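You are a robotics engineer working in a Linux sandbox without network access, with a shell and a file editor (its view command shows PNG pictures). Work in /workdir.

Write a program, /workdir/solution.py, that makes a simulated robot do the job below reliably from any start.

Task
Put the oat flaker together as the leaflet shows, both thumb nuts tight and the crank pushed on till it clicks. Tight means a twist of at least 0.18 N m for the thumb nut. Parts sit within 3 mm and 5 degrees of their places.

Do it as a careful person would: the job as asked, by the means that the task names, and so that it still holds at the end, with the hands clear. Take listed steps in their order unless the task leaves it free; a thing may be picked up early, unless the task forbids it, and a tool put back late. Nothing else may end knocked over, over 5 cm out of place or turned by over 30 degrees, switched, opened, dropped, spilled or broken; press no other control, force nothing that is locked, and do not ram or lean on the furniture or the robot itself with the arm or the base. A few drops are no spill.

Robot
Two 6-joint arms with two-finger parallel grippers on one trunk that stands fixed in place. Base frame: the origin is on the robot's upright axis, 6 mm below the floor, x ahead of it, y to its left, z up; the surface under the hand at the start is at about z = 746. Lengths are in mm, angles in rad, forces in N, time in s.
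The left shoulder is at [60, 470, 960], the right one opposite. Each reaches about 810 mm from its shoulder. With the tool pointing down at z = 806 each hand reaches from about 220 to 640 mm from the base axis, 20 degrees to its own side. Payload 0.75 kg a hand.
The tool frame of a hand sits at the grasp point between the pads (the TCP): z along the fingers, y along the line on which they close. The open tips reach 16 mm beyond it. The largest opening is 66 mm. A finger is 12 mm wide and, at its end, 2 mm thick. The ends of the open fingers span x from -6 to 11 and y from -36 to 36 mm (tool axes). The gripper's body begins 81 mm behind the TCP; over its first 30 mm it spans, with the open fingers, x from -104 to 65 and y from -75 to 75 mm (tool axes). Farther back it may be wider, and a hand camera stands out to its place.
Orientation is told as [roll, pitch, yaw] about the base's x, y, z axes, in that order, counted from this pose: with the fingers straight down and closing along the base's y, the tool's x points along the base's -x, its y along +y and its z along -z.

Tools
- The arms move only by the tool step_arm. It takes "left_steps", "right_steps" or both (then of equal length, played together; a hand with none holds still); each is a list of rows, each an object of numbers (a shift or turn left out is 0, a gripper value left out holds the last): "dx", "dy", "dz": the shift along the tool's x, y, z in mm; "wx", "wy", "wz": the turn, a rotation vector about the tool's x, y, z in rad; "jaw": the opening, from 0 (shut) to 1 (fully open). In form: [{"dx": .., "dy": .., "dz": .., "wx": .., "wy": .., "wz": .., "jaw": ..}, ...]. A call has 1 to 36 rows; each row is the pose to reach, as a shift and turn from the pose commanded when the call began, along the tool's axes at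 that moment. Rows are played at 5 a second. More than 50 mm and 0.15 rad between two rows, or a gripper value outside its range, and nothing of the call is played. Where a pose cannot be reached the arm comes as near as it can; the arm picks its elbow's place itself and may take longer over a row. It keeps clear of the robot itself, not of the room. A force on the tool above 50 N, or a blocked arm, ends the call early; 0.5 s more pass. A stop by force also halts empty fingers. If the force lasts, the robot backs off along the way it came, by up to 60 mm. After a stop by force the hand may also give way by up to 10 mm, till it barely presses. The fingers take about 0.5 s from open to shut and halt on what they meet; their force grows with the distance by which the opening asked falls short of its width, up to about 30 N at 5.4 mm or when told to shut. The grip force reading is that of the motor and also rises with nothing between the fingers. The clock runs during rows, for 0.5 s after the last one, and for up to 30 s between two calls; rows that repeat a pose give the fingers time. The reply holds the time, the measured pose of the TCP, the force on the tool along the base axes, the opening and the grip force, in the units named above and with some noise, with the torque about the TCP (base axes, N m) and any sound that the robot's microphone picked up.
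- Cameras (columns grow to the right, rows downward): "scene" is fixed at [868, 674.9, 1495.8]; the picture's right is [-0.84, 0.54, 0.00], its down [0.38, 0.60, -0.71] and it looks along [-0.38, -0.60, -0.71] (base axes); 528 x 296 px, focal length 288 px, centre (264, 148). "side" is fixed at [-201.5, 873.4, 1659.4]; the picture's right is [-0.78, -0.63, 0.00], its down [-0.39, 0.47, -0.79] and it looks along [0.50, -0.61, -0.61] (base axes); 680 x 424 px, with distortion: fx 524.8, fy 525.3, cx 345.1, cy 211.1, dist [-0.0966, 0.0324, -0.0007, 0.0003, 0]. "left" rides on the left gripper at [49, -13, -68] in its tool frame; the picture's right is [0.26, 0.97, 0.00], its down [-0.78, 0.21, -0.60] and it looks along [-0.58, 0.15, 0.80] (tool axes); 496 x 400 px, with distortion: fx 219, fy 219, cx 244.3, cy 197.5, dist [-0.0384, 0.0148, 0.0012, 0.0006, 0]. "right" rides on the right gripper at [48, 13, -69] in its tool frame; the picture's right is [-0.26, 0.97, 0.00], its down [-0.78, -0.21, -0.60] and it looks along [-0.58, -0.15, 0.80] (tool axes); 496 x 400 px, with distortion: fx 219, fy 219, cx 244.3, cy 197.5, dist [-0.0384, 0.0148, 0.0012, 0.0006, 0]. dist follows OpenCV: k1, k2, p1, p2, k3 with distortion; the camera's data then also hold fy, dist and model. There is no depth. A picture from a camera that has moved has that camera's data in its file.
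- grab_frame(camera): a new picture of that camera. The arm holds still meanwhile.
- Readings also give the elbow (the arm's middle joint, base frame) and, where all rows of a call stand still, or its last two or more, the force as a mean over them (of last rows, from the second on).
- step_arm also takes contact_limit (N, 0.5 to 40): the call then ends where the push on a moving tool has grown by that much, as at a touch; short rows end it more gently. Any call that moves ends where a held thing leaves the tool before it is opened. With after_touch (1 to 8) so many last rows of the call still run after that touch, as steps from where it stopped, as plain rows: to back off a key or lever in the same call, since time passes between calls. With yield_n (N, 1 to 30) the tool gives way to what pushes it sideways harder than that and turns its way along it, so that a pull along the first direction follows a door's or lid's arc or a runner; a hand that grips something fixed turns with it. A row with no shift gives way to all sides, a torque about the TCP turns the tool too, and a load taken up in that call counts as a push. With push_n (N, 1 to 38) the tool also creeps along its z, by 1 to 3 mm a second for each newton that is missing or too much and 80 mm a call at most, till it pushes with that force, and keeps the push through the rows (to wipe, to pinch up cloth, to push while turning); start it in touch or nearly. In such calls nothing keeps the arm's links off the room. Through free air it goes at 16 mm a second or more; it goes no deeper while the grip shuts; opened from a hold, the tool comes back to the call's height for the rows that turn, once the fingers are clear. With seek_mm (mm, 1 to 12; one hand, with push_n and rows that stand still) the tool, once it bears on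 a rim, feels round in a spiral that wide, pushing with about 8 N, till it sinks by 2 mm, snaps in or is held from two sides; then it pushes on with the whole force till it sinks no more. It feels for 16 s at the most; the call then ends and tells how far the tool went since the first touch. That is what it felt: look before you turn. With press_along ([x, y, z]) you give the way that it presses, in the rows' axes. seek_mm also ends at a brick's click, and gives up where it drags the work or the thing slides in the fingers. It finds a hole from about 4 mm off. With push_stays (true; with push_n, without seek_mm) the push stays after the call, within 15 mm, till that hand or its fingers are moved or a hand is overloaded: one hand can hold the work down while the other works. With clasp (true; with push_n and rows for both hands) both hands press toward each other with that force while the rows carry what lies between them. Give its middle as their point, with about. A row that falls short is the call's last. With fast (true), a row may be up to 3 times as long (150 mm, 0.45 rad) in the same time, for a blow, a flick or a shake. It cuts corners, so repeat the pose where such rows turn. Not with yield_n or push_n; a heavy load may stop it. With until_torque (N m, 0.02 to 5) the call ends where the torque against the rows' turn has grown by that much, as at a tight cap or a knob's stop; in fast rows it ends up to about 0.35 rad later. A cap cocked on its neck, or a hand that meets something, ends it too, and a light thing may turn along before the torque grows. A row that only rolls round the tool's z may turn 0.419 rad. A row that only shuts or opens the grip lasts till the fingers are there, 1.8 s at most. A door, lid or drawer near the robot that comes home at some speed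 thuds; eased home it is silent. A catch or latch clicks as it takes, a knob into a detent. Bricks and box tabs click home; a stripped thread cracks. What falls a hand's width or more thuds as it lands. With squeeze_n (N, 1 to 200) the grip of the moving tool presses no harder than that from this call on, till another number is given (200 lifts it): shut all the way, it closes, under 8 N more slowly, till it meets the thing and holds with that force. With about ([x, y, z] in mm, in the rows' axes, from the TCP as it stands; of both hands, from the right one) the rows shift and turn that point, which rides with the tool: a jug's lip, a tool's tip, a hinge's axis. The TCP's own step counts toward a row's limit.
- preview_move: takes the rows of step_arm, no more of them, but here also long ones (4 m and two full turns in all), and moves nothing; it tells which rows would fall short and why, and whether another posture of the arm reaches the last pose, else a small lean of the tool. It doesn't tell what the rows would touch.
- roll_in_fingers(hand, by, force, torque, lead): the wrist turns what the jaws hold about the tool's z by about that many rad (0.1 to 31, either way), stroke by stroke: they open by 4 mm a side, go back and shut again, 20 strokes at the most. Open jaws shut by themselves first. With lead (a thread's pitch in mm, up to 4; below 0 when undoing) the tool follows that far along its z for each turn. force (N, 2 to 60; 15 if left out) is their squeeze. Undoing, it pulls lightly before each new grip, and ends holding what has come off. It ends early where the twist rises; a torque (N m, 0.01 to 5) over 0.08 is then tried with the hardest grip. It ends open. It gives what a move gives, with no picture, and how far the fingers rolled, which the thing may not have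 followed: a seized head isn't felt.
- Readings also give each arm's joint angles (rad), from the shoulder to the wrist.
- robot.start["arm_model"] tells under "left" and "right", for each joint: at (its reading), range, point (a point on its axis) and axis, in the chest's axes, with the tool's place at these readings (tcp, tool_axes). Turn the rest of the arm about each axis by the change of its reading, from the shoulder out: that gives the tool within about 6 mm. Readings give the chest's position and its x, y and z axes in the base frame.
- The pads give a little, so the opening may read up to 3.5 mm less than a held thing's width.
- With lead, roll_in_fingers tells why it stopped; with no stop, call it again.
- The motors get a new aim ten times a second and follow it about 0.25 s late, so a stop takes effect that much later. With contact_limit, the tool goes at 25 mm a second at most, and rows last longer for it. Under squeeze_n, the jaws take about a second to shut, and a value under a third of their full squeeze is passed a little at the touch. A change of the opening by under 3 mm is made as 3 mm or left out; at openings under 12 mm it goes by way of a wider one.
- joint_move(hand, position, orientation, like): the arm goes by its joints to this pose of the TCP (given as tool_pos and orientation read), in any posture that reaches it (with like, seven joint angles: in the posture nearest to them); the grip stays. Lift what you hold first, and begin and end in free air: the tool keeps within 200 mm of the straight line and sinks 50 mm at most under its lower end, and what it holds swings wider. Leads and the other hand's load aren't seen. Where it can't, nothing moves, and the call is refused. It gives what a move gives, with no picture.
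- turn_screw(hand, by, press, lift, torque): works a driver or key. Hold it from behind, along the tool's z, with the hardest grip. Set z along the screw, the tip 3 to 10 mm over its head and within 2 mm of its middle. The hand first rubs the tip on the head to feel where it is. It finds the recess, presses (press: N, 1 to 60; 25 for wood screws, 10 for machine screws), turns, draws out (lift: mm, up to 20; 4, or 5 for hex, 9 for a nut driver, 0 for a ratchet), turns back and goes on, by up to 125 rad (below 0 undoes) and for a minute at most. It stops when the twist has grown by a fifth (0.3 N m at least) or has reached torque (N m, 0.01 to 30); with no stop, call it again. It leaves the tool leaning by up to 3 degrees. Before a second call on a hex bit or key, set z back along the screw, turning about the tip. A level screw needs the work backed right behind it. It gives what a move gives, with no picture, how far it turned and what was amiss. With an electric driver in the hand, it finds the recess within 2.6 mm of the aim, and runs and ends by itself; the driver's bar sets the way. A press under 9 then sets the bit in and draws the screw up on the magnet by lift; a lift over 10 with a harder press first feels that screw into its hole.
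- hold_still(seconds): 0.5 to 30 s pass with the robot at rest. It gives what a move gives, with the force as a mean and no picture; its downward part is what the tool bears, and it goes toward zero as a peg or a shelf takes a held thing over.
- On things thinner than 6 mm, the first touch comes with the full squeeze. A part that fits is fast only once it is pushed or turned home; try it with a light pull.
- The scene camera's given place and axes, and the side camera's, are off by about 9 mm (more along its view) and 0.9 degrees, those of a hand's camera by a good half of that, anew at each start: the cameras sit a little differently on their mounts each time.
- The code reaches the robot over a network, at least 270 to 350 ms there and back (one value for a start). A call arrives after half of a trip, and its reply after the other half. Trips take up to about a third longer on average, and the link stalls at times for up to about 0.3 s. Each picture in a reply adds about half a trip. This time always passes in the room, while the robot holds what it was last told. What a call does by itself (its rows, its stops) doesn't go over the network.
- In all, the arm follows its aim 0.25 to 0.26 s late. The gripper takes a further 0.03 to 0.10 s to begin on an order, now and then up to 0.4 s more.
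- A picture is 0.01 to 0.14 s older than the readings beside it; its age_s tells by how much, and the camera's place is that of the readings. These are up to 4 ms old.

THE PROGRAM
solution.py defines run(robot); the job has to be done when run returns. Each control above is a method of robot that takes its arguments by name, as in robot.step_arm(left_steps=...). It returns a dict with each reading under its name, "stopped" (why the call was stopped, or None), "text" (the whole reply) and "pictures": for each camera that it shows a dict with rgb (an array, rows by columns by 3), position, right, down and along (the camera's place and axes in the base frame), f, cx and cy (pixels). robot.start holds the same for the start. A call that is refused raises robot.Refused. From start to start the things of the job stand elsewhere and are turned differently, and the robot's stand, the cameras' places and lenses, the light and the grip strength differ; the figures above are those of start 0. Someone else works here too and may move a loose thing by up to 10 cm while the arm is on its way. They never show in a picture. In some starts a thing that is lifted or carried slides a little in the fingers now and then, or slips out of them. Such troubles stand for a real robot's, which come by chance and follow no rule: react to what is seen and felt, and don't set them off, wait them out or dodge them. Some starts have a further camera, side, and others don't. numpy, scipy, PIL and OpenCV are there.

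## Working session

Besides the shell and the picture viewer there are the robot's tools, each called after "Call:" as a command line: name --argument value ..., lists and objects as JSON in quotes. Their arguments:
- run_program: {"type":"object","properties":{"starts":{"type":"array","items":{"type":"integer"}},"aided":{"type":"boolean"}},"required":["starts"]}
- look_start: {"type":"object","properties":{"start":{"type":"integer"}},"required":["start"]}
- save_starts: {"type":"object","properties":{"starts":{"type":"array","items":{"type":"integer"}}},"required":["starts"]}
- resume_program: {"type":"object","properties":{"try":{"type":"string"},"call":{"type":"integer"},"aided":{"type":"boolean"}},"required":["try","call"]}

Start 0 reads:
time_s: 0.0
left_tool_pos: [311.7, 167.3, 1083.2]
left_orientation: [0.018, 0.016, -0.003]
left_ft_force: [0.4, 0.0, -0.1]
left_moment: [0.02, 0.02, 0.01]
left_gripper_width: 66.0
left_grasp_force: 0.0
left_joint angles: [0.876, 0.138, 0.0, 1.319, 0.002, 1.707, 0.873]
left_elbow: [124.1, 393.1, 1249.2]
right_tool_pos: [322.3, -144.2, 998.5]
right_orientation: [-0.018, 0.012, 0.003]
right_ft_force: [0.4, -0.1, 0.2]
right_moment: [0.09, 0.02, -0.03]
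right_gripper_width: 66.0
right_grasp_force: 0.1
right_joint angles: [0.894, 0.227, 0.0, 1.48, 0.0, 1.457, 0.888]
right_elbow: [138.9, -371.9, 1239.1]
chest position: [0.1, 0.1, 960.1]
chest axes: [[1.0, 0.0, 0.0], [0.0, 1.0, 0.0], [0.0, 0.0, 1.0]]
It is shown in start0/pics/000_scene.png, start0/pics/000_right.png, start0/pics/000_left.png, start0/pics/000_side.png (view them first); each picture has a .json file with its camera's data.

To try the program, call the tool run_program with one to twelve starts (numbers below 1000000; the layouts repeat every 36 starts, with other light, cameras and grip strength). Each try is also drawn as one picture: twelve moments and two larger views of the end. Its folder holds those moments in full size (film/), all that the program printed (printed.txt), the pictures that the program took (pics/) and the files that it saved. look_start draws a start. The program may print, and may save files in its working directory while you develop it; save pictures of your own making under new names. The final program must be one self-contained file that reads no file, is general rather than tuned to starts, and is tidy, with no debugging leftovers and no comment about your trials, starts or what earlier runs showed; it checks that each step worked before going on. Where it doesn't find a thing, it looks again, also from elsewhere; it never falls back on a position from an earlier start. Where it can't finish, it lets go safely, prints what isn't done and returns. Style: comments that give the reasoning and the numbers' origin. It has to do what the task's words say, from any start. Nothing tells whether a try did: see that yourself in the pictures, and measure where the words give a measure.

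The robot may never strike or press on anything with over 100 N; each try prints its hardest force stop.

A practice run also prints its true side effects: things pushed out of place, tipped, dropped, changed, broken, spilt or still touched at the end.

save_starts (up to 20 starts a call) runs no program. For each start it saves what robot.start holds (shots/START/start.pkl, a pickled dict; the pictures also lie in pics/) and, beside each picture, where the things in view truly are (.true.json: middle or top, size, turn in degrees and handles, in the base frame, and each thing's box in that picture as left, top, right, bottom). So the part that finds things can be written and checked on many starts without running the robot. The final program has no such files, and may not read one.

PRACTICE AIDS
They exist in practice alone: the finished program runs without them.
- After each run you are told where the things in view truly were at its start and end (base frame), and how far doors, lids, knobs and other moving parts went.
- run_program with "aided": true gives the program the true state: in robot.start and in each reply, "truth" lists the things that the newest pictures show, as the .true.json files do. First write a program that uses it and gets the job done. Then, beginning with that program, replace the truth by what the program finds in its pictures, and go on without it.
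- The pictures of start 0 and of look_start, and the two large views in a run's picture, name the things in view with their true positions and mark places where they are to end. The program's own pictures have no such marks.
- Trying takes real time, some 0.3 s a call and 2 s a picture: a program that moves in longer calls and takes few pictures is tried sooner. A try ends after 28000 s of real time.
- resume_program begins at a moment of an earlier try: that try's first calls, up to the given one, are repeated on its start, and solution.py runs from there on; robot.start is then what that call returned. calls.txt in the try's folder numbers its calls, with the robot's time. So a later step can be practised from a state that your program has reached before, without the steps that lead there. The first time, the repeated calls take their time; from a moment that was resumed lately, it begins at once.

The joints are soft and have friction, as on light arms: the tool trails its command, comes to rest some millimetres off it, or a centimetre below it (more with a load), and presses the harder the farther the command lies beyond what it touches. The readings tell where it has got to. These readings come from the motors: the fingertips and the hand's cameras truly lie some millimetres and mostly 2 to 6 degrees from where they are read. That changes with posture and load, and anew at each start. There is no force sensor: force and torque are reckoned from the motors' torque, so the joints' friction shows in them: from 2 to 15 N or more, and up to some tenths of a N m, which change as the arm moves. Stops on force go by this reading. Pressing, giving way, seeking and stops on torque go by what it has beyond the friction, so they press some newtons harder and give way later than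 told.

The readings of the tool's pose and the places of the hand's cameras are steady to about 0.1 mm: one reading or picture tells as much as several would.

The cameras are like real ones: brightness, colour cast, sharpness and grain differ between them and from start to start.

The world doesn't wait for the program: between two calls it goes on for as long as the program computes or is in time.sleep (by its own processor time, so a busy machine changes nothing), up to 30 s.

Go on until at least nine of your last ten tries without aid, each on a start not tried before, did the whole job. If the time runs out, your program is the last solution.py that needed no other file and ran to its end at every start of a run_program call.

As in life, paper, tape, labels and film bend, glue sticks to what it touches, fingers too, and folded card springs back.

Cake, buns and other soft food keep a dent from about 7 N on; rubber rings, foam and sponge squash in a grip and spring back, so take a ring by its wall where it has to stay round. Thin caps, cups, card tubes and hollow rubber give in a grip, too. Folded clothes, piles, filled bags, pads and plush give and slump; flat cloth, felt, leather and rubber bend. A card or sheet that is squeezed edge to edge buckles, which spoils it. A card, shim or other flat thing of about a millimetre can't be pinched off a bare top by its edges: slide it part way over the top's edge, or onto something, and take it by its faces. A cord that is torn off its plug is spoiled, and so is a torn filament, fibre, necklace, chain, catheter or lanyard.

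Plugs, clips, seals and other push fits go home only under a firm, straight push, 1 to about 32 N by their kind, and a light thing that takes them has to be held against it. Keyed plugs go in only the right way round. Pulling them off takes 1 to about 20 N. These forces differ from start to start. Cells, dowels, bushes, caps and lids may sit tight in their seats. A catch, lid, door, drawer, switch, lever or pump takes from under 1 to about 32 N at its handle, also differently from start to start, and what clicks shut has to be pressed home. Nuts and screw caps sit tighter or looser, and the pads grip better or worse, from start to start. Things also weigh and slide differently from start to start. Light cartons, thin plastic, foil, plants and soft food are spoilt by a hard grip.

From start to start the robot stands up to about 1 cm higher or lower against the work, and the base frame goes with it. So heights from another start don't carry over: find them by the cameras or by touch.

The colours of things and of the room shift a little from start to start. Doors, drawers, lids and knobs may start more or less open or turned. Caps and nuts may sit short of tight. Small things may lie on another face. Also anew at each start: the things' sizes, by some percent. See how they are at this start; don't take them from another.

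```bash
cd /workdir; ls -laR . | head -60; cat start0/pics/*.json; nproc; free -g; python3 -c "import cv2, numpy, scipy; print(cv2.__version__, numpy.__version__, scipy.__version__)"
```

```text
.:
total 16
drwxr-xr-x  4 agent agent 4096 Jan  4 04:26 .
drwxr-xr-x 22 root  root  4096 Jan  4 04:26 ..
drwxr-xr-x  2 agent agent 4096 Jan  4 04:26 pics
drwxr-xr-x  3 agent agent 4096 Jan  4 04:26 start0

./pics:
total 8
drwxr-xr-x 2 agent agent 4096 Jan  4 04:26 .
drwxr-xr-x 4 agent agent 4096 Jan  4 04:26 ..

./start0:
total 12
drwxr-xr-x 3 agent agent 4096 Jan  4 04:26 .
drwxr-xr-x 4 agent agent 4096 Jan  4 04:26 ..
drwxr-xr-x 2 agent agent 4096 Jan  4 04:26 pics

./start0/pics:
total 1204
drwxr-xr-x 2 agent agent   4096 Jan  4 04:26 .
drwxr-xr-x 3 agent agent   4096 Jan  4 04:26 ..
-rw-r--r-- 1 agent agent    273 Jan  1  1970 000_left.json
-rw-r--r-- 1 agent agent 318918 Jan  1  1970 000_left.png
-rw-r--r-- 1 agent agent    277 Jan  1  1970 000_right.json
-rw-r--r-- 1 agent agent 233808 Jan  1  1970 000_right.png
-rw-r--r-- 1 agent agent    196 Jan  1  1970 000_scene.json
-rw-r--r-- 1 agent agent 234726 Jan  1  1970 000_scene.png
-rw-r--r-- 1 agent agent    275 Jan  1  1970 000_side.json
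-rw-r--r-- 1 agent agent 410653 Jan  1  1970 000_side.png
{"position": [262.7, 153.9, 1152.1], "right": [-0.2518, 0.9676, 0.0205], "down": [0.7854, 0.192, 0.5884], "along": [0.5654, 0.1643, -0.8082], "f": 219.0, "cx": 244.3, "cy": 197.5, "fy": 219.0, "dist": [-0.0384, 0.0148, 0.0012, 0.0006, 0], "model": "radial", "age_s": 0.104}{"position": [276.1, -129.7, 1068.8], "right": [0.2531, 0.9672, -0.0193], "down": [0.7836, -0.1933, 0.5904], "along": [0.5673, -0.1645, -0.8069], "f": 219.0, "cx": 244.3, "cy": 197.5, "fy": 219.0, "dist": [-0.0384, 0.0148, 0.0012, 0.0006, 0], "model": "radial", "age_s": 0.084}{"position": [868.0, 674.9, 1495.8], "right": [-0.8431, 0.5377, 0.0], "down": [0.3809, 0.5973, -0.7058], "along": [-0.3795, -0.5951, -0.7084], "f": 288.0, "cx": 264.0, "cy": 148.0, "age_s": 0.106}{"position": [-201.5, 873.4, 1659.4], "right": [-0.7762, -0.6305, 0.0], "down": [-0.385, 0.4739, -0.792], "along": [0.4993, -0.6147, -0.6106], "f": 524.8, "cx": 345.1, "cy": 211.1, "fy": 525.3, "dist": [-0.0966, 0.0324, -0.0007, 0.0003, 0], "model": "radial", "age_s": 0.094}2
               total        used        free      shared  buff/cache   available
Mem:               3           0           3           0           0           3
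Swap:              0           0           0
4.12.0 2.3.5 1.16.1
```

View /workdir/start0/pics/000_scene.png

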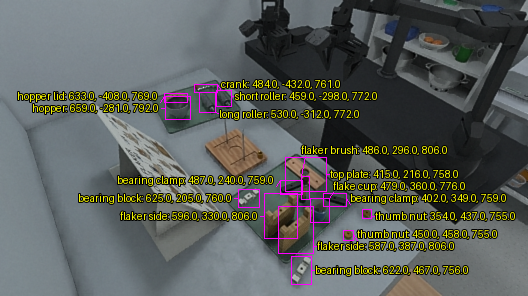

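View /workdir/start0/pics/000_right.png

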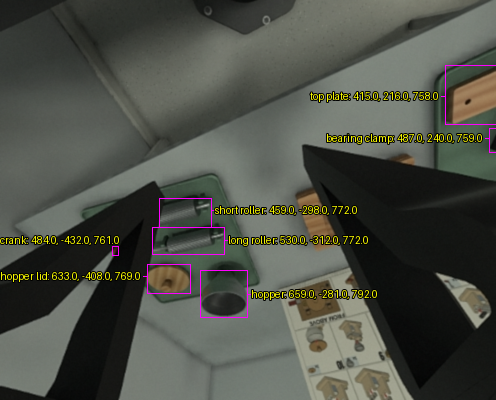

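View /workdir/start0/pics/000_left.png

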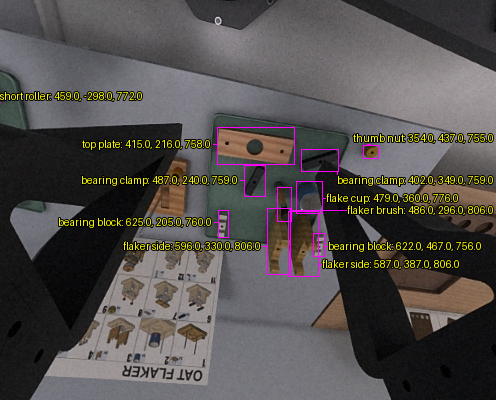

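View /workdir/start0/pics/000_side.png

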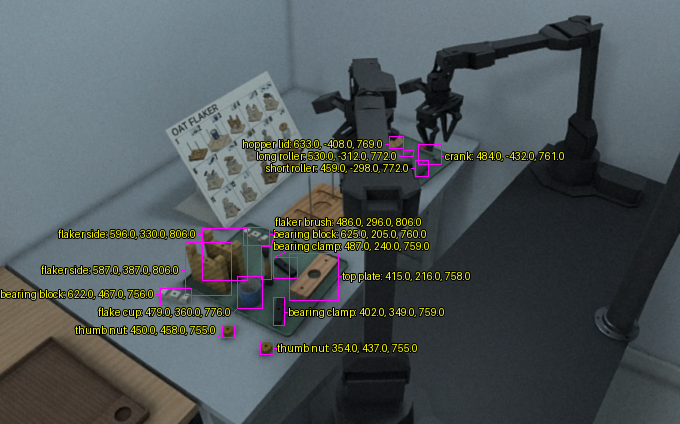

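Call:
save_starts --starts '[0,1,2,3,4,5,6,7,8,9,10,11,12,13,14,15,16,17,18,19]'

```text
shots/0: start.pkl, pics/000_scene.true.json, pics/000_right.true.json, pics/000_left.true.json, pics/000_side.true.json
shots/1: start.pkl, pics/000_scene.true.json, pics/000_right.true.json, pics/000_left.true.json, pics/000_side.true.json
shots/2: start.pkl, pics/000_scene.true.json, pics/000_right.true.json, pics/000_left.true.json, pics/000_side.true.json
shots/3: start.pkl, pics/000_scene.true.json, pics/000_right.true.json, pics/000_left.true.json, pics/000_side.true.json
shots/4: start.pkl, pics/000_scene.true.json, pics/000_right.true.json, pics/000_left.true.json, pics/000_side.true.json
shots/5: start.pkl, pics/000_scene.true.json, pics/000_right.true.json, pics/000_left.true.json, pics/000_side.true.json
shots/6: start.pkl, pics/000_scene.true.json, pics/000_right.true.json, pics/000_left.true.json, pics/000_side.true.json
shots/7: start.pkl, pics/000_scene.true.json, pics/000_right.true.json, pics/000_left.true.json, pics/000_side.true.json
shots/8: start.pkl, pics/000_scene.true.json, pics/000_right.true.json, pics/000_left.true.json, pics/000_side.true.json
shots/9: start.pkl, pics/000_scene.true.json, pics/000_right.true.json, pics/000_left.true.json, pics/000_side.true.json
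shots/10: start.pkl, pics/000_scene.true.json, pics/000_right.true.json, pics/000_left.true.json, pics/000_side.true.json
shots/11: start.pkl, pics/000_scene.true.json, pics/000_right.true.json, pics/000_left.true.json, pics/000_side.true.json
shots/12: start.pkl, pics/000_scene.true.json, pics/000_right.true.json, pics/000_left.true.json, pics/000_side.true.json
shots/13: start.pkl, pics/000_scene.true.json, pics/000_right.true.json, pics/000_left.true.json, pics/000_side.true.json
shots/14: start.pkl, pics/000_scene.true.json, pics/000_right.true.json, pics/000_left.true.json, pics/000_side.true.json
shots/15: start.pkl, pics/000_scene.true.json, pics/000_right.true.json, pics/000_left.true.json, pics/000_side.true.json
shots/16: start.pkl, pics/000_scene.true.json, pics/000_right.true.json, pics/000_left.true.json, pics/000_side.true.json
shots/17: start.pkl, pics/000_scene.true.json, pics/000_right.true.json, pics/000_left.true.json, pics/000_side.true.json
shots/18: start.pkl, pics/000_scene.true.json, pics/000_right.true.json, pics/000_left.true.json, pics/000_side.true.json
shots/19: start.pkl, pics/000_scene.true.json, pics/000_right.true.json, pics/000_left.true.json, pics/000_side.true.json
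```

Call:
look_start --start 1

```text
time_s: 0.0
left_tool_pos: [364.0, 205.2, 1002.9]
left_orientation: [0.014, 0.016, -0.004]
left_ft_force: [0.0, -0.7, 0.5]
left_moment: [0.01, 0.04, 0.0]
left_gripper_width: 66.0
left_grasp_force: 0.1
left_joint angles: [0.717, 0.173, 0.0, 1.541, 0.0, 1.449, 0.712]
left_elbow: [143.0, 397.1, 1244.9]
right_tool_pos: [326.9, -132.9, 1054.6]
right_orientation: [-0.019, 0.014, 0.007]
right_ft_force: [-0.3, -0.7, -1.1]
right_moment: [0.01, 0.03, -0.03]
right_gripper_width: 66.0
right_grasp_force: 0.0
right_joint angles: [0.902, 0.262, 0.0, 1.241, 0.0, 1.662, 0.894]
right_elbow: [143.8, -364.0, 1234.2]
chest position: [-0.1, -0.0, 960.0]
chest axes: [[1.0, -0.0001, 0.0], [0.0001, 1.0, 0.0], [0.0, 0.0, 1.0]]
pictures: runs/002_start1/pics/000_scene.png, runs/002_start1/pics/000_right.png, runs/002_start1/pics/000_left.png, runs/002_start1/pics/000_side.png
```

```bash
cd /workdir; ls shots/0 shots/0/pics; cat shots/0/pics/000_scene.true.json; echo; python3 -c "
import pickle,pprint
d=pickle.load(open('shots/0/start.pkl','rb'))
for k,v in d.items():
    if k=='pictures':
        for c,p in v.items(): print(c,{a:(b if a!='rgb' else b.shape) for a,b in p.items()})
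    else: print(k); pprint.pprint(v,width=200)
"; pip list 2>/dev/null; which gcc g++ cc clang
```

```text
shots/0:
pics
start.pkl

shots/0/pics:
000_left.json
000_left.png
000_left.true.json
000_right.json
000_right.png
000_right.true.json
000_scene.json
000_scene.png
000_scene.true.json
000_side.json
000_side.png
000_side.true.json
{"time_s": 0.0, "things": [{"name": "flaker side", "centre": [587.0, 387.0, 806.0], "size": [17.0, 105.0, 109.0], "yaw": -81.0, "tilt": 0, "foot_top_z": [751.0, 860.0], "box": [278, 206, 313, 253]}, {"name": "bearing block", "centre": [622.0, 467.0, 756.0], "size": [17.0, 69.0, 19.0], "yaw": 112.0, "tilt": 0, "foot_top_z": [746.0, 765.0], "box": [291, 256, 311, 284]}, {"name": "bearing clamp", "centre": [402.0, 349.0, 759.0], "size": [17.0, 69.0, 15.0], "yaw": -142.0, "tilt": 0, "foot_top_z": [751.0, 766.0], "box": [323, 193, 346, 206]}, {"name": "flaker side", "centre": [596.0, 330.0, 806.0], "size": [17.0, 105.0, 109.0], "yaw": -81.0, "tilt": 0, "foot_top_z": [751.0, 860.0], "box": [264, 193, 297, 238]}, {"name": "bearing block", "centre": [625.0, 205.0, 760.0], "size": [17.0, 69.0, 19.0], "yaw": -81.0, "tilt": 0, "foot_top_z": [751.0, 770.0], "box": [238, 189, 259, 207]}, {"name": "bearing clamp", "centre": [487.0, 240.0, 759.0], "size": [17.0, 69.0, 15.0], "yaw": 84.0, "tilt": 0, "foot_top_z": [751.0, 766.0], "box": [280, 180, 302, 194]}, {"name": "flake cup", "centre": [479.0, 360.0, 776.0], "size": [53.0, 52.0, 50.0], "yaw": -81.0, "tilt": 0, "foot_top_z": [751.0, 801.0], "box": [310, 198, 329, 222]}, {"name": "top plate", "centre": [415.0, 216.0, 758.0], "size": [143.0, 51.0, 13.0], "yaw": -81.0, "tilt": 0, "foot_top_z": [751.0, 764.0], "box": [285, 157, 326, 191]}, {"name": "flaker brush", "centre": [486.0, 296.0, 806.0], "size": [18.0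, 18.0, 110.0], "yaw": -81.0, "tilt": 0, "foot_top_z": [751.0, 861.0], "box": [301, 176, 309, 199]}, {"name": "short roller", "centre": [459.0, -298.0, 772.0], "size": [32.0, 32.0, 129.0], "yaw": 178.0, "tilt": 90, "foot_top_z": [753.0, 791.0], "box": [216, 90, 231, 106]}, {"name": "long roller", "centre": [530.0, -312.0, 772.0], "size": [32.0, 32.0, 152.0], "yaw": 178.0, "tilt": 90, "foot_top_z": [753.0, 791.0], "box": [199, 92, 215, 112]}, {"name": "hopper", "centre": [659.0, -281.0, 792.0], "size": [92.0, 90.0, 82.0], "yaw": -92.0, "tilt": 0, "foot_top_z": [751.0, 833.0], "box": [165, 96, 190, 119]}, {"name": "hopper lid", "centre": [633.0, -408.0, 769.0], "size": [95.0, 95.0, 36.0], "yaw": 147.0, "tilt": 0, "foot_top_z": [751.0, 787.0], "box": [164, 93, 187, 102]}, {"name": "thumb nut", "centre": [354.0, 437.0, 755.0], "size": [25.0, 25.0, 17.0], "yaw": 75.0, "tilt": 0, "foot_top_z": [746.0, 763.0], "box": [362, 209, 371, 218]}, {"name": "thumb nut", "centre": [450.0, 458.0, 755.0], "size": [25.0, 25.0, 17.0], "yaw": 7.0, "tilt": 0, "foot_top_z": [746.0, 763.0], "box": [343, 230, 353, 240]}, {"name": "crank", "centre": [484.0, -432.0, 761.0], "size": [90.0, 21.0, 63.0], "yaw": -2.0, "tilt": 90, "foot_top_z": [751.0, 772.0], "box": [194, 84, 217, 92]}]}
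stopped
None
text
('time_s: 0.0\n'
 'left_tool_pos: [311.7, 167.3, 1083.2]\n'
 'left_orientation: [0.018, 0.016, -0.003]\n'
 'left_ft_force: [0.4, 0.0, -0.1]\n'
 'left_moment: [0.02, 0.02, 0.01]\n'
 'left_gripper_width: 66.0\n'
 'left_grasp_force: 0.0\n'
 'left_joint angles: [0.876, 0.138, 0.0, 1.319, 0.002, 1.707, 0.873]\n'
 'left_elbow: [124.1, 393.1, 1249.2]\n'
 'right_tool_pos: [322.3, -144.2, 998.5]\n'
 'right_orientation: [-0.018, 0.012, 0.003]\n'
 'right_ft_force: [0.4, -0.1, 0.2]\n'
 'right_moment: [0.09, 0.02, -0.03]\n'
 'right_gripper_width: 66.0\n'
 'right_grasp_force: 0.1\n'
 'right_joint angles: [0.894, 0.227, 0.0, 1.48, 0.0, 1.457, 0.888]\n'
 'right_elbow: [138.9, -371.9, 1239.1]\n'
 'chest position: [0.1, 0.1, 960.1]\n'
 'chest axes: [[1.0, 0.0, 0.0], [0.0, 1.0, 0.0], [0.0, 0.0, 1.0]]')
time_s
0.0
left_tool_pos
[311.7, 167.3, 1083.2]
left_orientation
[0.018, 0.016, -0.003]
left_ft_force
[0.4, 0.0, -0.1]
left_moment
[0.02, 0.02, 0.01]
left_gripper_width
66.0
left_grasp_force
0.0
left_joint angles
[0.876, 0.138, 0.0, 1.319, 0.002, 1.707, 0.873]
left_elbow
[124.1, 393.1, 1249.2]
right_tool_pos
[322.3, -144.2, 998.5]
right_orientation
[-0.018, 0.012, 0.003]
right_ft_force
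[0.4, -0.1, 0.2]
right_moment
[0.09, 0.02, -0.03]
right_gripper_width
66.0
right_grasp_force
0.1
right_joint angles
[0.894, 0.227, 0.0, 1.48, 0.0, 1.457, 0.888]
right_elbow
[138.9, -371.9, 1239.1]
chest position
[0.1, 0.1, 960.1]
chest axes
[[1.0, 0.0, 0.0], [0.0, 1.0, 0.0], [0.0, 0.0, 1.0]]
scene {'position': array([ 868. ,  674.9, 1495.8]), 'right': array([-0.8431,  0.5377,  0.    ]), 'down': array([ 0.3809,  0.5973, -0.7058]), 'along': array([-0.3795, -0.5951, -0.7084]), 'f': 288.0, 'cx': 264.0, 'cy': 148.0, 'age_s': 0.106, 'rgb': (296, 528, 3)}
right {'position': array([ 276.1, -129.7, 1068.8]), 'right': array([ 0.2531,  0.9672, -0.0193]), 'down': array([ 0.7836, -0.1933,  0.5904]), 'along': array([ 0.5673, -0.1645, -0.8069]), 'f': 219.0, 'cx': 244.3, 'cy': 197.5, 'fy': 219.0, 'dist': array([-0.0384,  0.0148,  0.0012,  0.0006,  0.    ]), 'model': 'radial', 'age_s': 0.084, 'rgb': (400, 496, 3)}
left {'position': array([ 262.7,  153.9, 1152.1]), 'right': array([-0.2518,  0.9676,  0.0205]), 'down': array([0.7854, 0.192 , 0.5884]), 'along': array([ 0.5654,  0.1643, -0.8082]), 'f': 219.0, 'cx': 244.3, 'cy': 197.5, 'fy': 219.0, 'dist': array([-0.0384,  0.0148,  0.0012,  0.0006,  0.    ]), 'model': 'radial', 'age_s': 0.104, 'rgb': (400, 496, 3)}
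side {'position': array([-201.5,  873.4, 1659.4]), 'right': array([-0.7762, -0.6305,  0.    ]), 'down': array([-0.385 ,  0.4739, -0.792 ]), 'along': array([ 0.4993, -0.6147, -0.6106]), 'f': 524.8, 'cx': 345.1, 'cy': 211.1, 'fy': 525.3, 'dist': array([-0.0966,  0.0324, -0.0007,  0.0003,  0.    ]), 'model': 'radial', 'age_s': 0.094, 'rgb': (424, 680, 3)}
arm_model
{'left': {'at': [0.87633, 0.13823, 0.0, 1.31912, 0.00157, 1.70728, 0.87232],
          'axis': [[0.0, 0.0, -1.0], [0.7683, 0.64, 0.0], [0.0, 0.0, 0.0], [0.7683, 0.64, 0.0], [-0.6359, 0.7634, -0.1132], [0.7685, 0.6399, -0.0015], [0.0159, -0.0167, 0.9997]],
          'point': [[60.0, 470.0, -48.1], [60.0, 470.0, 0.0], [60.0, 470.0, 0.0], [124.2, 392.9, 288.9], [251.4, 240.2, 311.6], [315.0, 163.9, 322.9], [313.3, 165.6, 218.2]],
          'range': [[-3.05433, 3.05433], [-1.81514, 1.22173], [0.0, 0.0], [0.03491, 3.10669], [-3.05433, 3.05433], [-1.8326, 2.19911], [-3.05433, 3.05433]],
          'slides': [False, False, False, False, False, False, False],
          'tcp': [311.9, 167.2, 123.2],
          'tool_axes': [[-0.9999, 0.0032, 0.0151], [0.0035, 0.9999, 0.0166], [-0.0151, 0.0166, -0.9997]]},
 'right': {'at': [0.89308, 0.22654, 0.0, 1.48021, -0.0007, 1.45683, 0.88872],
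           'axis': [[0.0, 0.0, 1.0], [-0.779, 0.627, 0.0], [0.0, 0.0, 0.0], [-0.779, 0.627, 0.0], [0.6213, 0.7718, -0.1355], [-0.7791, 0.627, -0.0008], [-0.0131, -0.0175, -0.9998]],
           'point': [[60.0, -470.0, -48.0], [60.0, -470.0, 0.0], [60.0, -470.0, 0.0], [138.6, -372.3, 279.0], [262.9, -217.9, 251.9], [325.0, -140.8, 238.3], [323.6, -142.6, 133.6]],
           'range': [[-3.05433, 3.05433], [-1.81514, 1.22173], [0.0, 0.0], [0.03491, 3.10669], [-3.05433, 3.05433], [-1.8326, 2.19911], [-3.05433, 3.05433]],
           'slides': [False, False, False, False, False, False, False],
           'tcp': [322.5, -144.3, 38.6],
           'tool_axes': [[-0.9999, -0.0035, 0.0124], [-0.0037, 0.9998, -0.0175], [-0.0123, -0.0175, -0.9998]]}}which: no gcc in (/usr/local/sbin:/usr/local/bin:/usr/sbin:/usr/bin:/sbin:/bin)
which: no g++ in (/usr/local/sbin:/usr/local/bin:/usr/sbin:/usr/bin:/sbin:/bin)
which: no cc in (/usr/local/sbin:/usr/local/bin:/usr/sbin:/usr/bin:/sbin:/bin)
which: no clang in (/usr/local/sbin:/usr/local/bin:/usr/sbin:/usr/bin:/sbin:/bin)
```

View /workdir/runs/002_start1/pics/000_side.png

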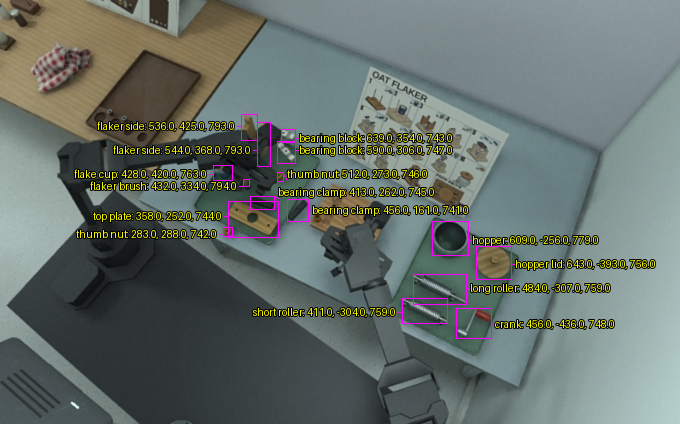

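Call:
save_starts --starts '[20,21,22,23,24,25,26,27,28,29,30,31,32,33,34,35,36,37,72,73]'

```text
shots/20: start.pkl, pics/000_scene.true.json, pics/000_right.true.json, pics/000_left.true.json, pics/000_side.true.json
shots/21: start.pkl, pics/000_scene.true.json, pics/000_right.true.json, pics/000_left.true.json, pics/000_side.true.json
shots/22: start.pkl, pics/000_scene.true.json, pics/000_right.true.json, pics/000_left.true.json, pics/000_side.true.json
shots/23: start.pkl, pics/000_scene.true.json, pics/000_right.true.json, pics/000_left.true.json, pics/000_side.true.json
shots/24: start.pkl, pics/000_scene.true.json, pics/000_right.true.json, pics/000_left.true.json, pics/000_side.true.json
shots/25: start.pkl, pics/000_scene.true.json, pics/000_right.true.json, pics/000_left.true.json, pics/000_side.true.json
shots/26: start.pkl, pics/000_scene.true.json, pics/000_right.true.json, pics/000_left.true.json, pics/000_side.true.json
shots/27: start.pkl, pics/000_scene.true.json, pics/000_right.true.json, pics/000_left.true.json, pics/000_side.true.json
shots/28: start.pkl, pics/000_scene.true.json, pics/000_right.true.json, pics/000_left.true.json, pics/000_side.true.json
shots/29: start.pkl, pics/000_scene.true.json, pics/000_right.true.json, pics/000_left.true.json, pics/000_side.true.json
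shots/30: start.pkl, pics/000_scene.true.json, pics/000_right.true.json, pics/000_left.true.json, pics/000_side.true.json
shots/31: start.pkl, pics/000_scene.true.json, pics/000_right.true.json, pics/000_left.true.json, pics/000_side.true.json
shots/32: start.pkl, pics/000_scene.true.json, pics/000_right.true.json, pics/000_left.true.json, pics/000_side.true.json
shots/33: start.pkl, pics/000_scene.true.json, pics/000_right.true.json, pics/000_left.true.json, pics/000_side.true.json
shots/34: start.pkl, pics/000_scene.true.json, pics/000_right.true.json, pics/000_left.true.json, pics/000_side.true.json
shots/35: start.pkl, pics/000_scene.true.json, pics/000_right.true.json, pics/000_left.true.json, pics/000_side.true.json
shots/36: start.pkl, pics/000_scene.true.json, pics/000_right.true.json, pics/000_left.true.json, pics/000_side.true.json
shots/37: start.pkl, pics/000_scene.true.json, pics/000_right.true.json, pics/000_left.true.json, pics/000_side.true.json
shots/72: start.pkl, pics/000_scene.true.json, pics/000_right.true.json, pics/000_left.true.json, pics/000_side.true.json
shots/73: start.pkl, pics/000_scene.true.json, pics/000_right.true.json, pics/000_left.true.json, pics/000_side.true.json
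```

```bash
cd /workdir; mkdir -p dev; cat > dev/truth.py <<'E'
import json,glob,sys
def truth(s):
    out=[]
    for f in sorted(glob.glob(f'/workdir/shots/{s}/pics/*.true.json')):
        for t in json.load(open(f))['things']:
            if not any(o['name']==t['name'] and o['centre']==t['centre'] for o in out): out.append(t)
    return sorted(out,key=lambda t:t['name'])
if __name__=='__main__':
    for s in sys.argv[1:]:
        print('start',s)
        for t in truth(s): print('  ',t['name'].ljust(14),t['centre'],t['size'],t['yaw'],t['tilt'],t['foot_top_z'],{k:v for k,v in t.items() if k not in('name','centre','size','yaw','tilt','foot_top_z','box')} or '')
E
python3 dev/truth.py 1 2 3 4 5 6
```

```text
start 1
   bearing block  [590.0, 306.0, 747.0] [17.0, 71.0, 19.0] 164.0 0 [738.0, 757.0] 
   bearing block  [639.0, 354.0, 743.0] [17.0, 71.0, 19.0] -170.0 0 [733.0, 752.0] 
   bearing clamp  [456.0, 161.0, 741.0] [17.0, 71.0, 16.0] -95.0 0 [733.0, 748.0] 
   bearing clamp  [413.0, 262.0, 745.0] [17.0, 71.0, 16.0] 15.0 0 [738.0, 753.0] 
   crank          [456.0, -436.0, 748.0] [91.0, 22.0, 64.0] 7.0 90 [737.0, 759.0] 
   flake cup      [428.0, 420.0, 763.0] [54.0, 53.0, 51.0] -123.0 0 [738.0, 788.0] 
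   flaker brush   [432.0, 334.0, 794.0] [18.0, 18.0, 113.0] -82.0 0 [738.0, 850.0] 
   flaker side    [536.0, 425.0, 793.0] [17.0, 107.0, 112.0] -82.0 0 [738.0, 849.0] 
   flaker side    [544.0, 368.0, 793.0] [17.0, 107.0, 112.0] -82.0 0 [738.0, 849.0] 
   hopper         [609.0, -256.0, 779.0] [94.0, 92.0, 83.0] -83.0 0 [738.0, 821.0] 
   hopper lid     [643.0, -393.0, 756.0] [97.0, 97.0, 37.0] 148.0 0 [738.0, 775.0] 
   long roller    [484.0, -307.0, 759.0] [33.0, 33.0, 155.0] -173.0 90 [740.0, 778.0] 
   short roller   [411.0, -304.0, 759.0] [33.0, 33.0, 132.0] -173.0 90 [740.0, 778.0] 
   thumb nut      [512.0, 273.0, 746.0] [25.0, 25.0, 17.0] -76.0 0 [738.0, 755.0] 
   thumb nut      [283.0, 288.0, 742.0] [25.0, 25.0, 17.0] -63.0 0 [733.0, 750.0] 
   top plate      [358.0, 252.0, 744.0] [146.0, 52.0, 14.0] -82.0 0 [738.0, 751.0] 
start 2
   bearing block  [552.0, 127.0, 754.0] [17.0, 70.0, 19.0] -99.0 0 [744.0, 764.0] 
   bearing block  [462.0, 73.0, 754.0] [17.0, 70.0, 19.0] -117.0 0 [744.0, 764.0] 
   bearing clamp  [467.0, 146.0, 752.0] [17.0, 70.0, 15.0] -87.0 0 [744.0, 760.0] 
   bearing clamp  [413.0, 25.0, 747.0] [17.0, 70.0, 15.0] 82.0 0 [740.0, 755.0] 
   crank          [252.0, -547.0, 755.0] [90.0, 21.0, 63.0] -12.0 90 [744.0, 766.0] 
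   flake cup      [449.0, 259.0, 769.0] [53.0, 52.0, 50.0] -99.0 0 [744.0, 794.0] 
   flaker brush   [436.0, 195.0, 800.0] [18.0, 18.0, 111.0] -99.0 0 [744.0, 855.0] 
   flaker side    [561.0, 251.0, 799.0] [17.0, 105.0, 110.0] -99.0 0 [744.0, 854.0] 
   flaker side    [552.0, 195.0, 799.0] [17.0, 105.0, 110.0] -99.0 0 [744.0, 854.0] 
   hopper         [466.0, -391.0, 785.0] [93.0, 90.0, 82.0] -8.0 0 [744.0, 826.0] 
   hopper lid     [438.0, -534.0, 763.0] [95.0, 95.0, 36.0] 10.0 0 [744.0, 781.0] 
   long roller    [318.0, -436.0, 765.0] [32.0, 32.0, 153.0] 168.0 90 [746.0, 784.0] 
   short roller   [250.0, -410.0, 765.0] [32.0, 32.0, 130.0] 168.0 90 [746.0, 784.0] 
   thumb nut      [450.0, 329.0, 748.0] [25.0, 25.0, 17.0] 22.0 0 [740.0, 757.0] 
   thumb nut      [590.0, 306.0, 748.0] [25.0, 25.0, 17.0] -150.0 0 [740.0, 757.0] 
   top plate      [344.0, 140.0, 751.0] [143.0, 51.0, 13.0] -99.0 0 [744.0, 758.0] 
start 3
   bearing block  [658.0, 166.0, 740.0] [17.0, 69.0, 19.0] 0.0 0 [730.0, 749.0] 
   bearing block  [428.0, 187.0, 744.0] [17.0, 69.0, 19.0] 91.0 0 [735.0, 754.0] 
   bearing clamp  [538.0, 202.0, 742.0] [17.0, 69.0, 15.0] 130.0 0 [735.0, 750.0] 
   bearing clamp  [471.0, 128.0, 742.0] [17.0, 69.0, 15.0] 77.0 0 [735.0, 750.0] 
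   crank          [384.0, -511.0, 745.0] [89.0, 21.0, 62.0] -4.0 90 [734.0, 756.0] 
   flake cup      [440.0, 324.0, 759.0] [53.0, 51.0, 49.0] -90.0 0 [735.0, 784.0] 
   flaker brush   [437.0, 260.0, 789.0] [17.0, 17.0, 109.0] -90.0 0 [735.0, 844.0] 
   flaker side    [550.0, 333.0, 789.0] [17.0, 104.0, 108.0] -90.0 0 [735.0, 843.0] 
   flaker side    [550.0, 276.0, 789.0] [17.0, 104.0, 108.0] -90.0 0 [735.0, 843.0] 
   hopper         [562.0, -367.0, 775.0] [92.0, 89.0, 81.0] -94.0 0 [735.0, 816.0] 
   hopper lid     [576.0, -519.0, 753.0] [94.0, 94.0, 36.0] 132.0 0 [735.0, 771.0] 
   long roller    [434.0, -393.0, 755.0] [32.0, 32.0, 151.0] 176.0 90 [737.0, 774.0] 
   short roller   [364.0, -377.0, 755.0] [32.0, 32.0, 128.0] 176.0 90 [737.0, 774.0] 
   thumb nut      [576.0, 49.0, 739.0] [24.0, 24.0, 17.0] -162.0 0 [730.0, 747.0] 
   thumb nut      [327.0, 277.0, 743.0] [24.0, 24.0, 17.0] -174.0 0 [735.0, 752.0] 
   top plate      [355.0, 192.0, 741.0] [141.0, 51.0, 13.0] -90.0 0 [735.0, 748.0] 
start 4
   bearing block  [607.0, 120.0, 749.0] [18.0, 72.0, 20.0] -98.0 0 [739.0, 759.0] 
   bearing block  [598.0, 56.0, 749.0] [18.0, 72.0, 20.0] -98.0 0 [739.0, 759.0] 
   bearing clamp  [523.0, 119.0, 747.0] [18.0, 72.0, 16.0] -57.0 0 [739.0, 755.0] 
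   bearing clamp  [491.0, 71.0, 747.0] [18.0, 72.0, 16.0] -98.0 0 [739.0, 755.0] 
   crank          [309.0, -499.0, 750.0] [93.0, 22.0, 65.0] -13.0 90 [739.0, 761.0] 
   flake cup      [486.0, 256.0, 765.0] [55.0, 54.0, 51.0] -177.0 0 [739.0, 790.0] 
   flaker brush   [487.0, 188.0, 796.0] [18.0, 18.0, 114.0] -98.0 0 [739.0, 853.0] 
   flaker side    [614.0, 247.0, 795.0] [18.0, 108.0, 113.0] -98.0 0 [739.0, 852.0] 
   flaker side    [606.0, 189.0, 795.0] [18.0, 108.0, 113.0] -98.0 0 [739.0, 852.0] 
   hopper         [535.0, -346.0, 781.0] [96.0, 93.0, 84.0] -146.0 0 [739.0, 823.0] 
   hopper lid     [491.0, -513.0, 758.0] [98.0, 98.0, 37.0] -103.0 0 [739.0, 776.0] 
   long roller    [379.0, -386.0, 760.0] [33.0, 33.0, 157.0] 167.0 90 [741.0, 780.0] 
   short roller   [310.0, -359.0, 760.0] [33.0, 33.0, 134.0] 167.0 90 [741.0, 780.0] 
   thumb nut      [405.0, 333.0, 745.0] [26.0, 26.0, 18.0] -160.0 42 [728.0, 763.0] 
   thumb nut      [339.0, 269.0, 743.0] [26.0, 26.0, 18.0] -89.0 0 [734.0, 752.0] 
   top plate      [393.0, 129.0, 746.0] [147.0, 53.0, 14.0] -98.0 0 [739.0, 753.0] 
start 5
   bearing block  [549.0, 107.0, 753.0] [18.0, 72.0, 20.0] 85.0 0 [743.0, 763.0] 
   bearing block  [578.0, 166.0, 758.0] [18.0, 72.0, 20.0] -93.0 0 [748.0, 768.0] 
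   bearing clamp  [473.0, 235.0, 756.0] [18.0, 72.0, 16.0] -93.0 0 [748.0, 764.0] 
   bearing clamp  [292.0, 171.0, 751.0] [18.0, 72.0, 16.0] -179.0 0 [743.0, 759.0] 
   crank          [350.0, -414.0, 759.0] [92.0, 22.0, 65.0] 1.0 90 [748.0, 770.0] 
   flake cup      [420.0, 375.0, 774.0] [55.0, 54.0, 51.0] -105.0 0 [748.0, 799.0] 
   flaker brush   [455.0, 286.0, 805.0] [18.0, 18.0, 114.0] -93.0 0 [748.0, 862.0] 
   flaker side    [576.0, 358.0, 805.0] [18.0, 108.0, 113.0] -93.0 0 [748.0, 861.0] 
   flaker side    [574.0, 299.0, 805.0] [18.0, 108.0, 113.0] -93.0 0 [748.0, 861.0] 
   hopper         [490.0, -229.0, 790.0] [95.0, 93.0, 84.0] -82.0 0 [748.0, 833.0] 
   hopper lid     [491.0, -409.0, 767.0] [98.0, 98.0, 37.0] -17.0 0 [748.0, 786.0] 
   long roller    [393.0, -288.0, 770.0] [33.0, 33.0, 157.0] -179.0 90 [750.0, 789.0] 
   short roller   [319.0, -277.0, 770.0] [33.0, 33.0, 133.0] -179.0 90 [750.0, 789.0] 
   thumb nut      [573.0, 239.0, 757.0] [26.0, 26.0, 18.0] 134.0 0 [748.0, 766.0] 
   thumb nut      [301.0, 420.0, 752.0] [26.0, 26.0, 18.0] -107.0 0 [743.0, 761.0] 
   top plate      [367.0, 220.0, 755.0] [147.0, 53.0, 14.0] -93.0 0 [748.0, 762.0] 
start 6
   bearing block  [626.0, 128.0, 762.0] [17.0, 68.0, 19.0] -98.0 0 [752.0, 771.0] 
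   bearing block  [618.0, 68.0, 762.0] [17.0, 68.0, 19.0] -98.0 0 [752.0, 771.0] 
   bearing clamp  [543.0, 341.0, 755.0] [17.0, 68.0, 15.0] 90.0 0 [748.0, 763.0] 
   bearing clamp  [533.0, 142.0, 760.0] [17.0, 68.0, 15.0] 68.0 0 [752.0, 767.0] 
   crank          [459.0, -482.0, 763.0] [87.0, 21.0, 61.0] 1.0 90 [752.0, 773.0] 
   flake cup      [537.0, 255.0, 777.0] [52.0, 51.0, 48.0] -4.0 0 [752.0, 801.0] 
   flaker brush   [513.0, 191.0, 806.0] [17.0, 17.0, 108.0] -98.0 0 [752.0, 860.0] 
   flaker side    [633.0, 248.0, 806.0] [17.0, 102.0, 107.0] -98.0 0 [752.0, 859.0] 
   flaker side    [625.0, 193.0, 806.0] [17.0, 102.0, 107.0] -98.0 0 [752.0, 859.0] 
   hopper         [606.0, -294.0, 792.0] [90.0, 88.0, 80.0] -49.0 1 [751.0, 833.0] 
   hopper lid     [581.0, -480.0, 770.0] [93.0, 93.0, 35.0] -94.0 0 [752.0, 788.0] 
   long roller    [494.0, -376.0, 773.0] [32.0, 32.0, 148.0] 176.0 90 [754.0, 791.0] 
   short roller   [426.0, -357.0, 773.0] [32.0, 32.0, 126.0] 176.0 90 [754.0, 791.0] 
   thumb nut      [477.0, 278.0, 761.0] [24.0, 24.0, 17.0] 140.0 0 [752.0, 769.0] 
   thumb nut      [382.0, 349.0, 756.0] [24.0, 24.0, 17.0] -104.0 0 [748.0, 764.0] 
   top plate      [424.0, 136.0, 759.0] [139.0, 50.0, 13.0] -98.0 0 [752.0, 765.0] 
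```

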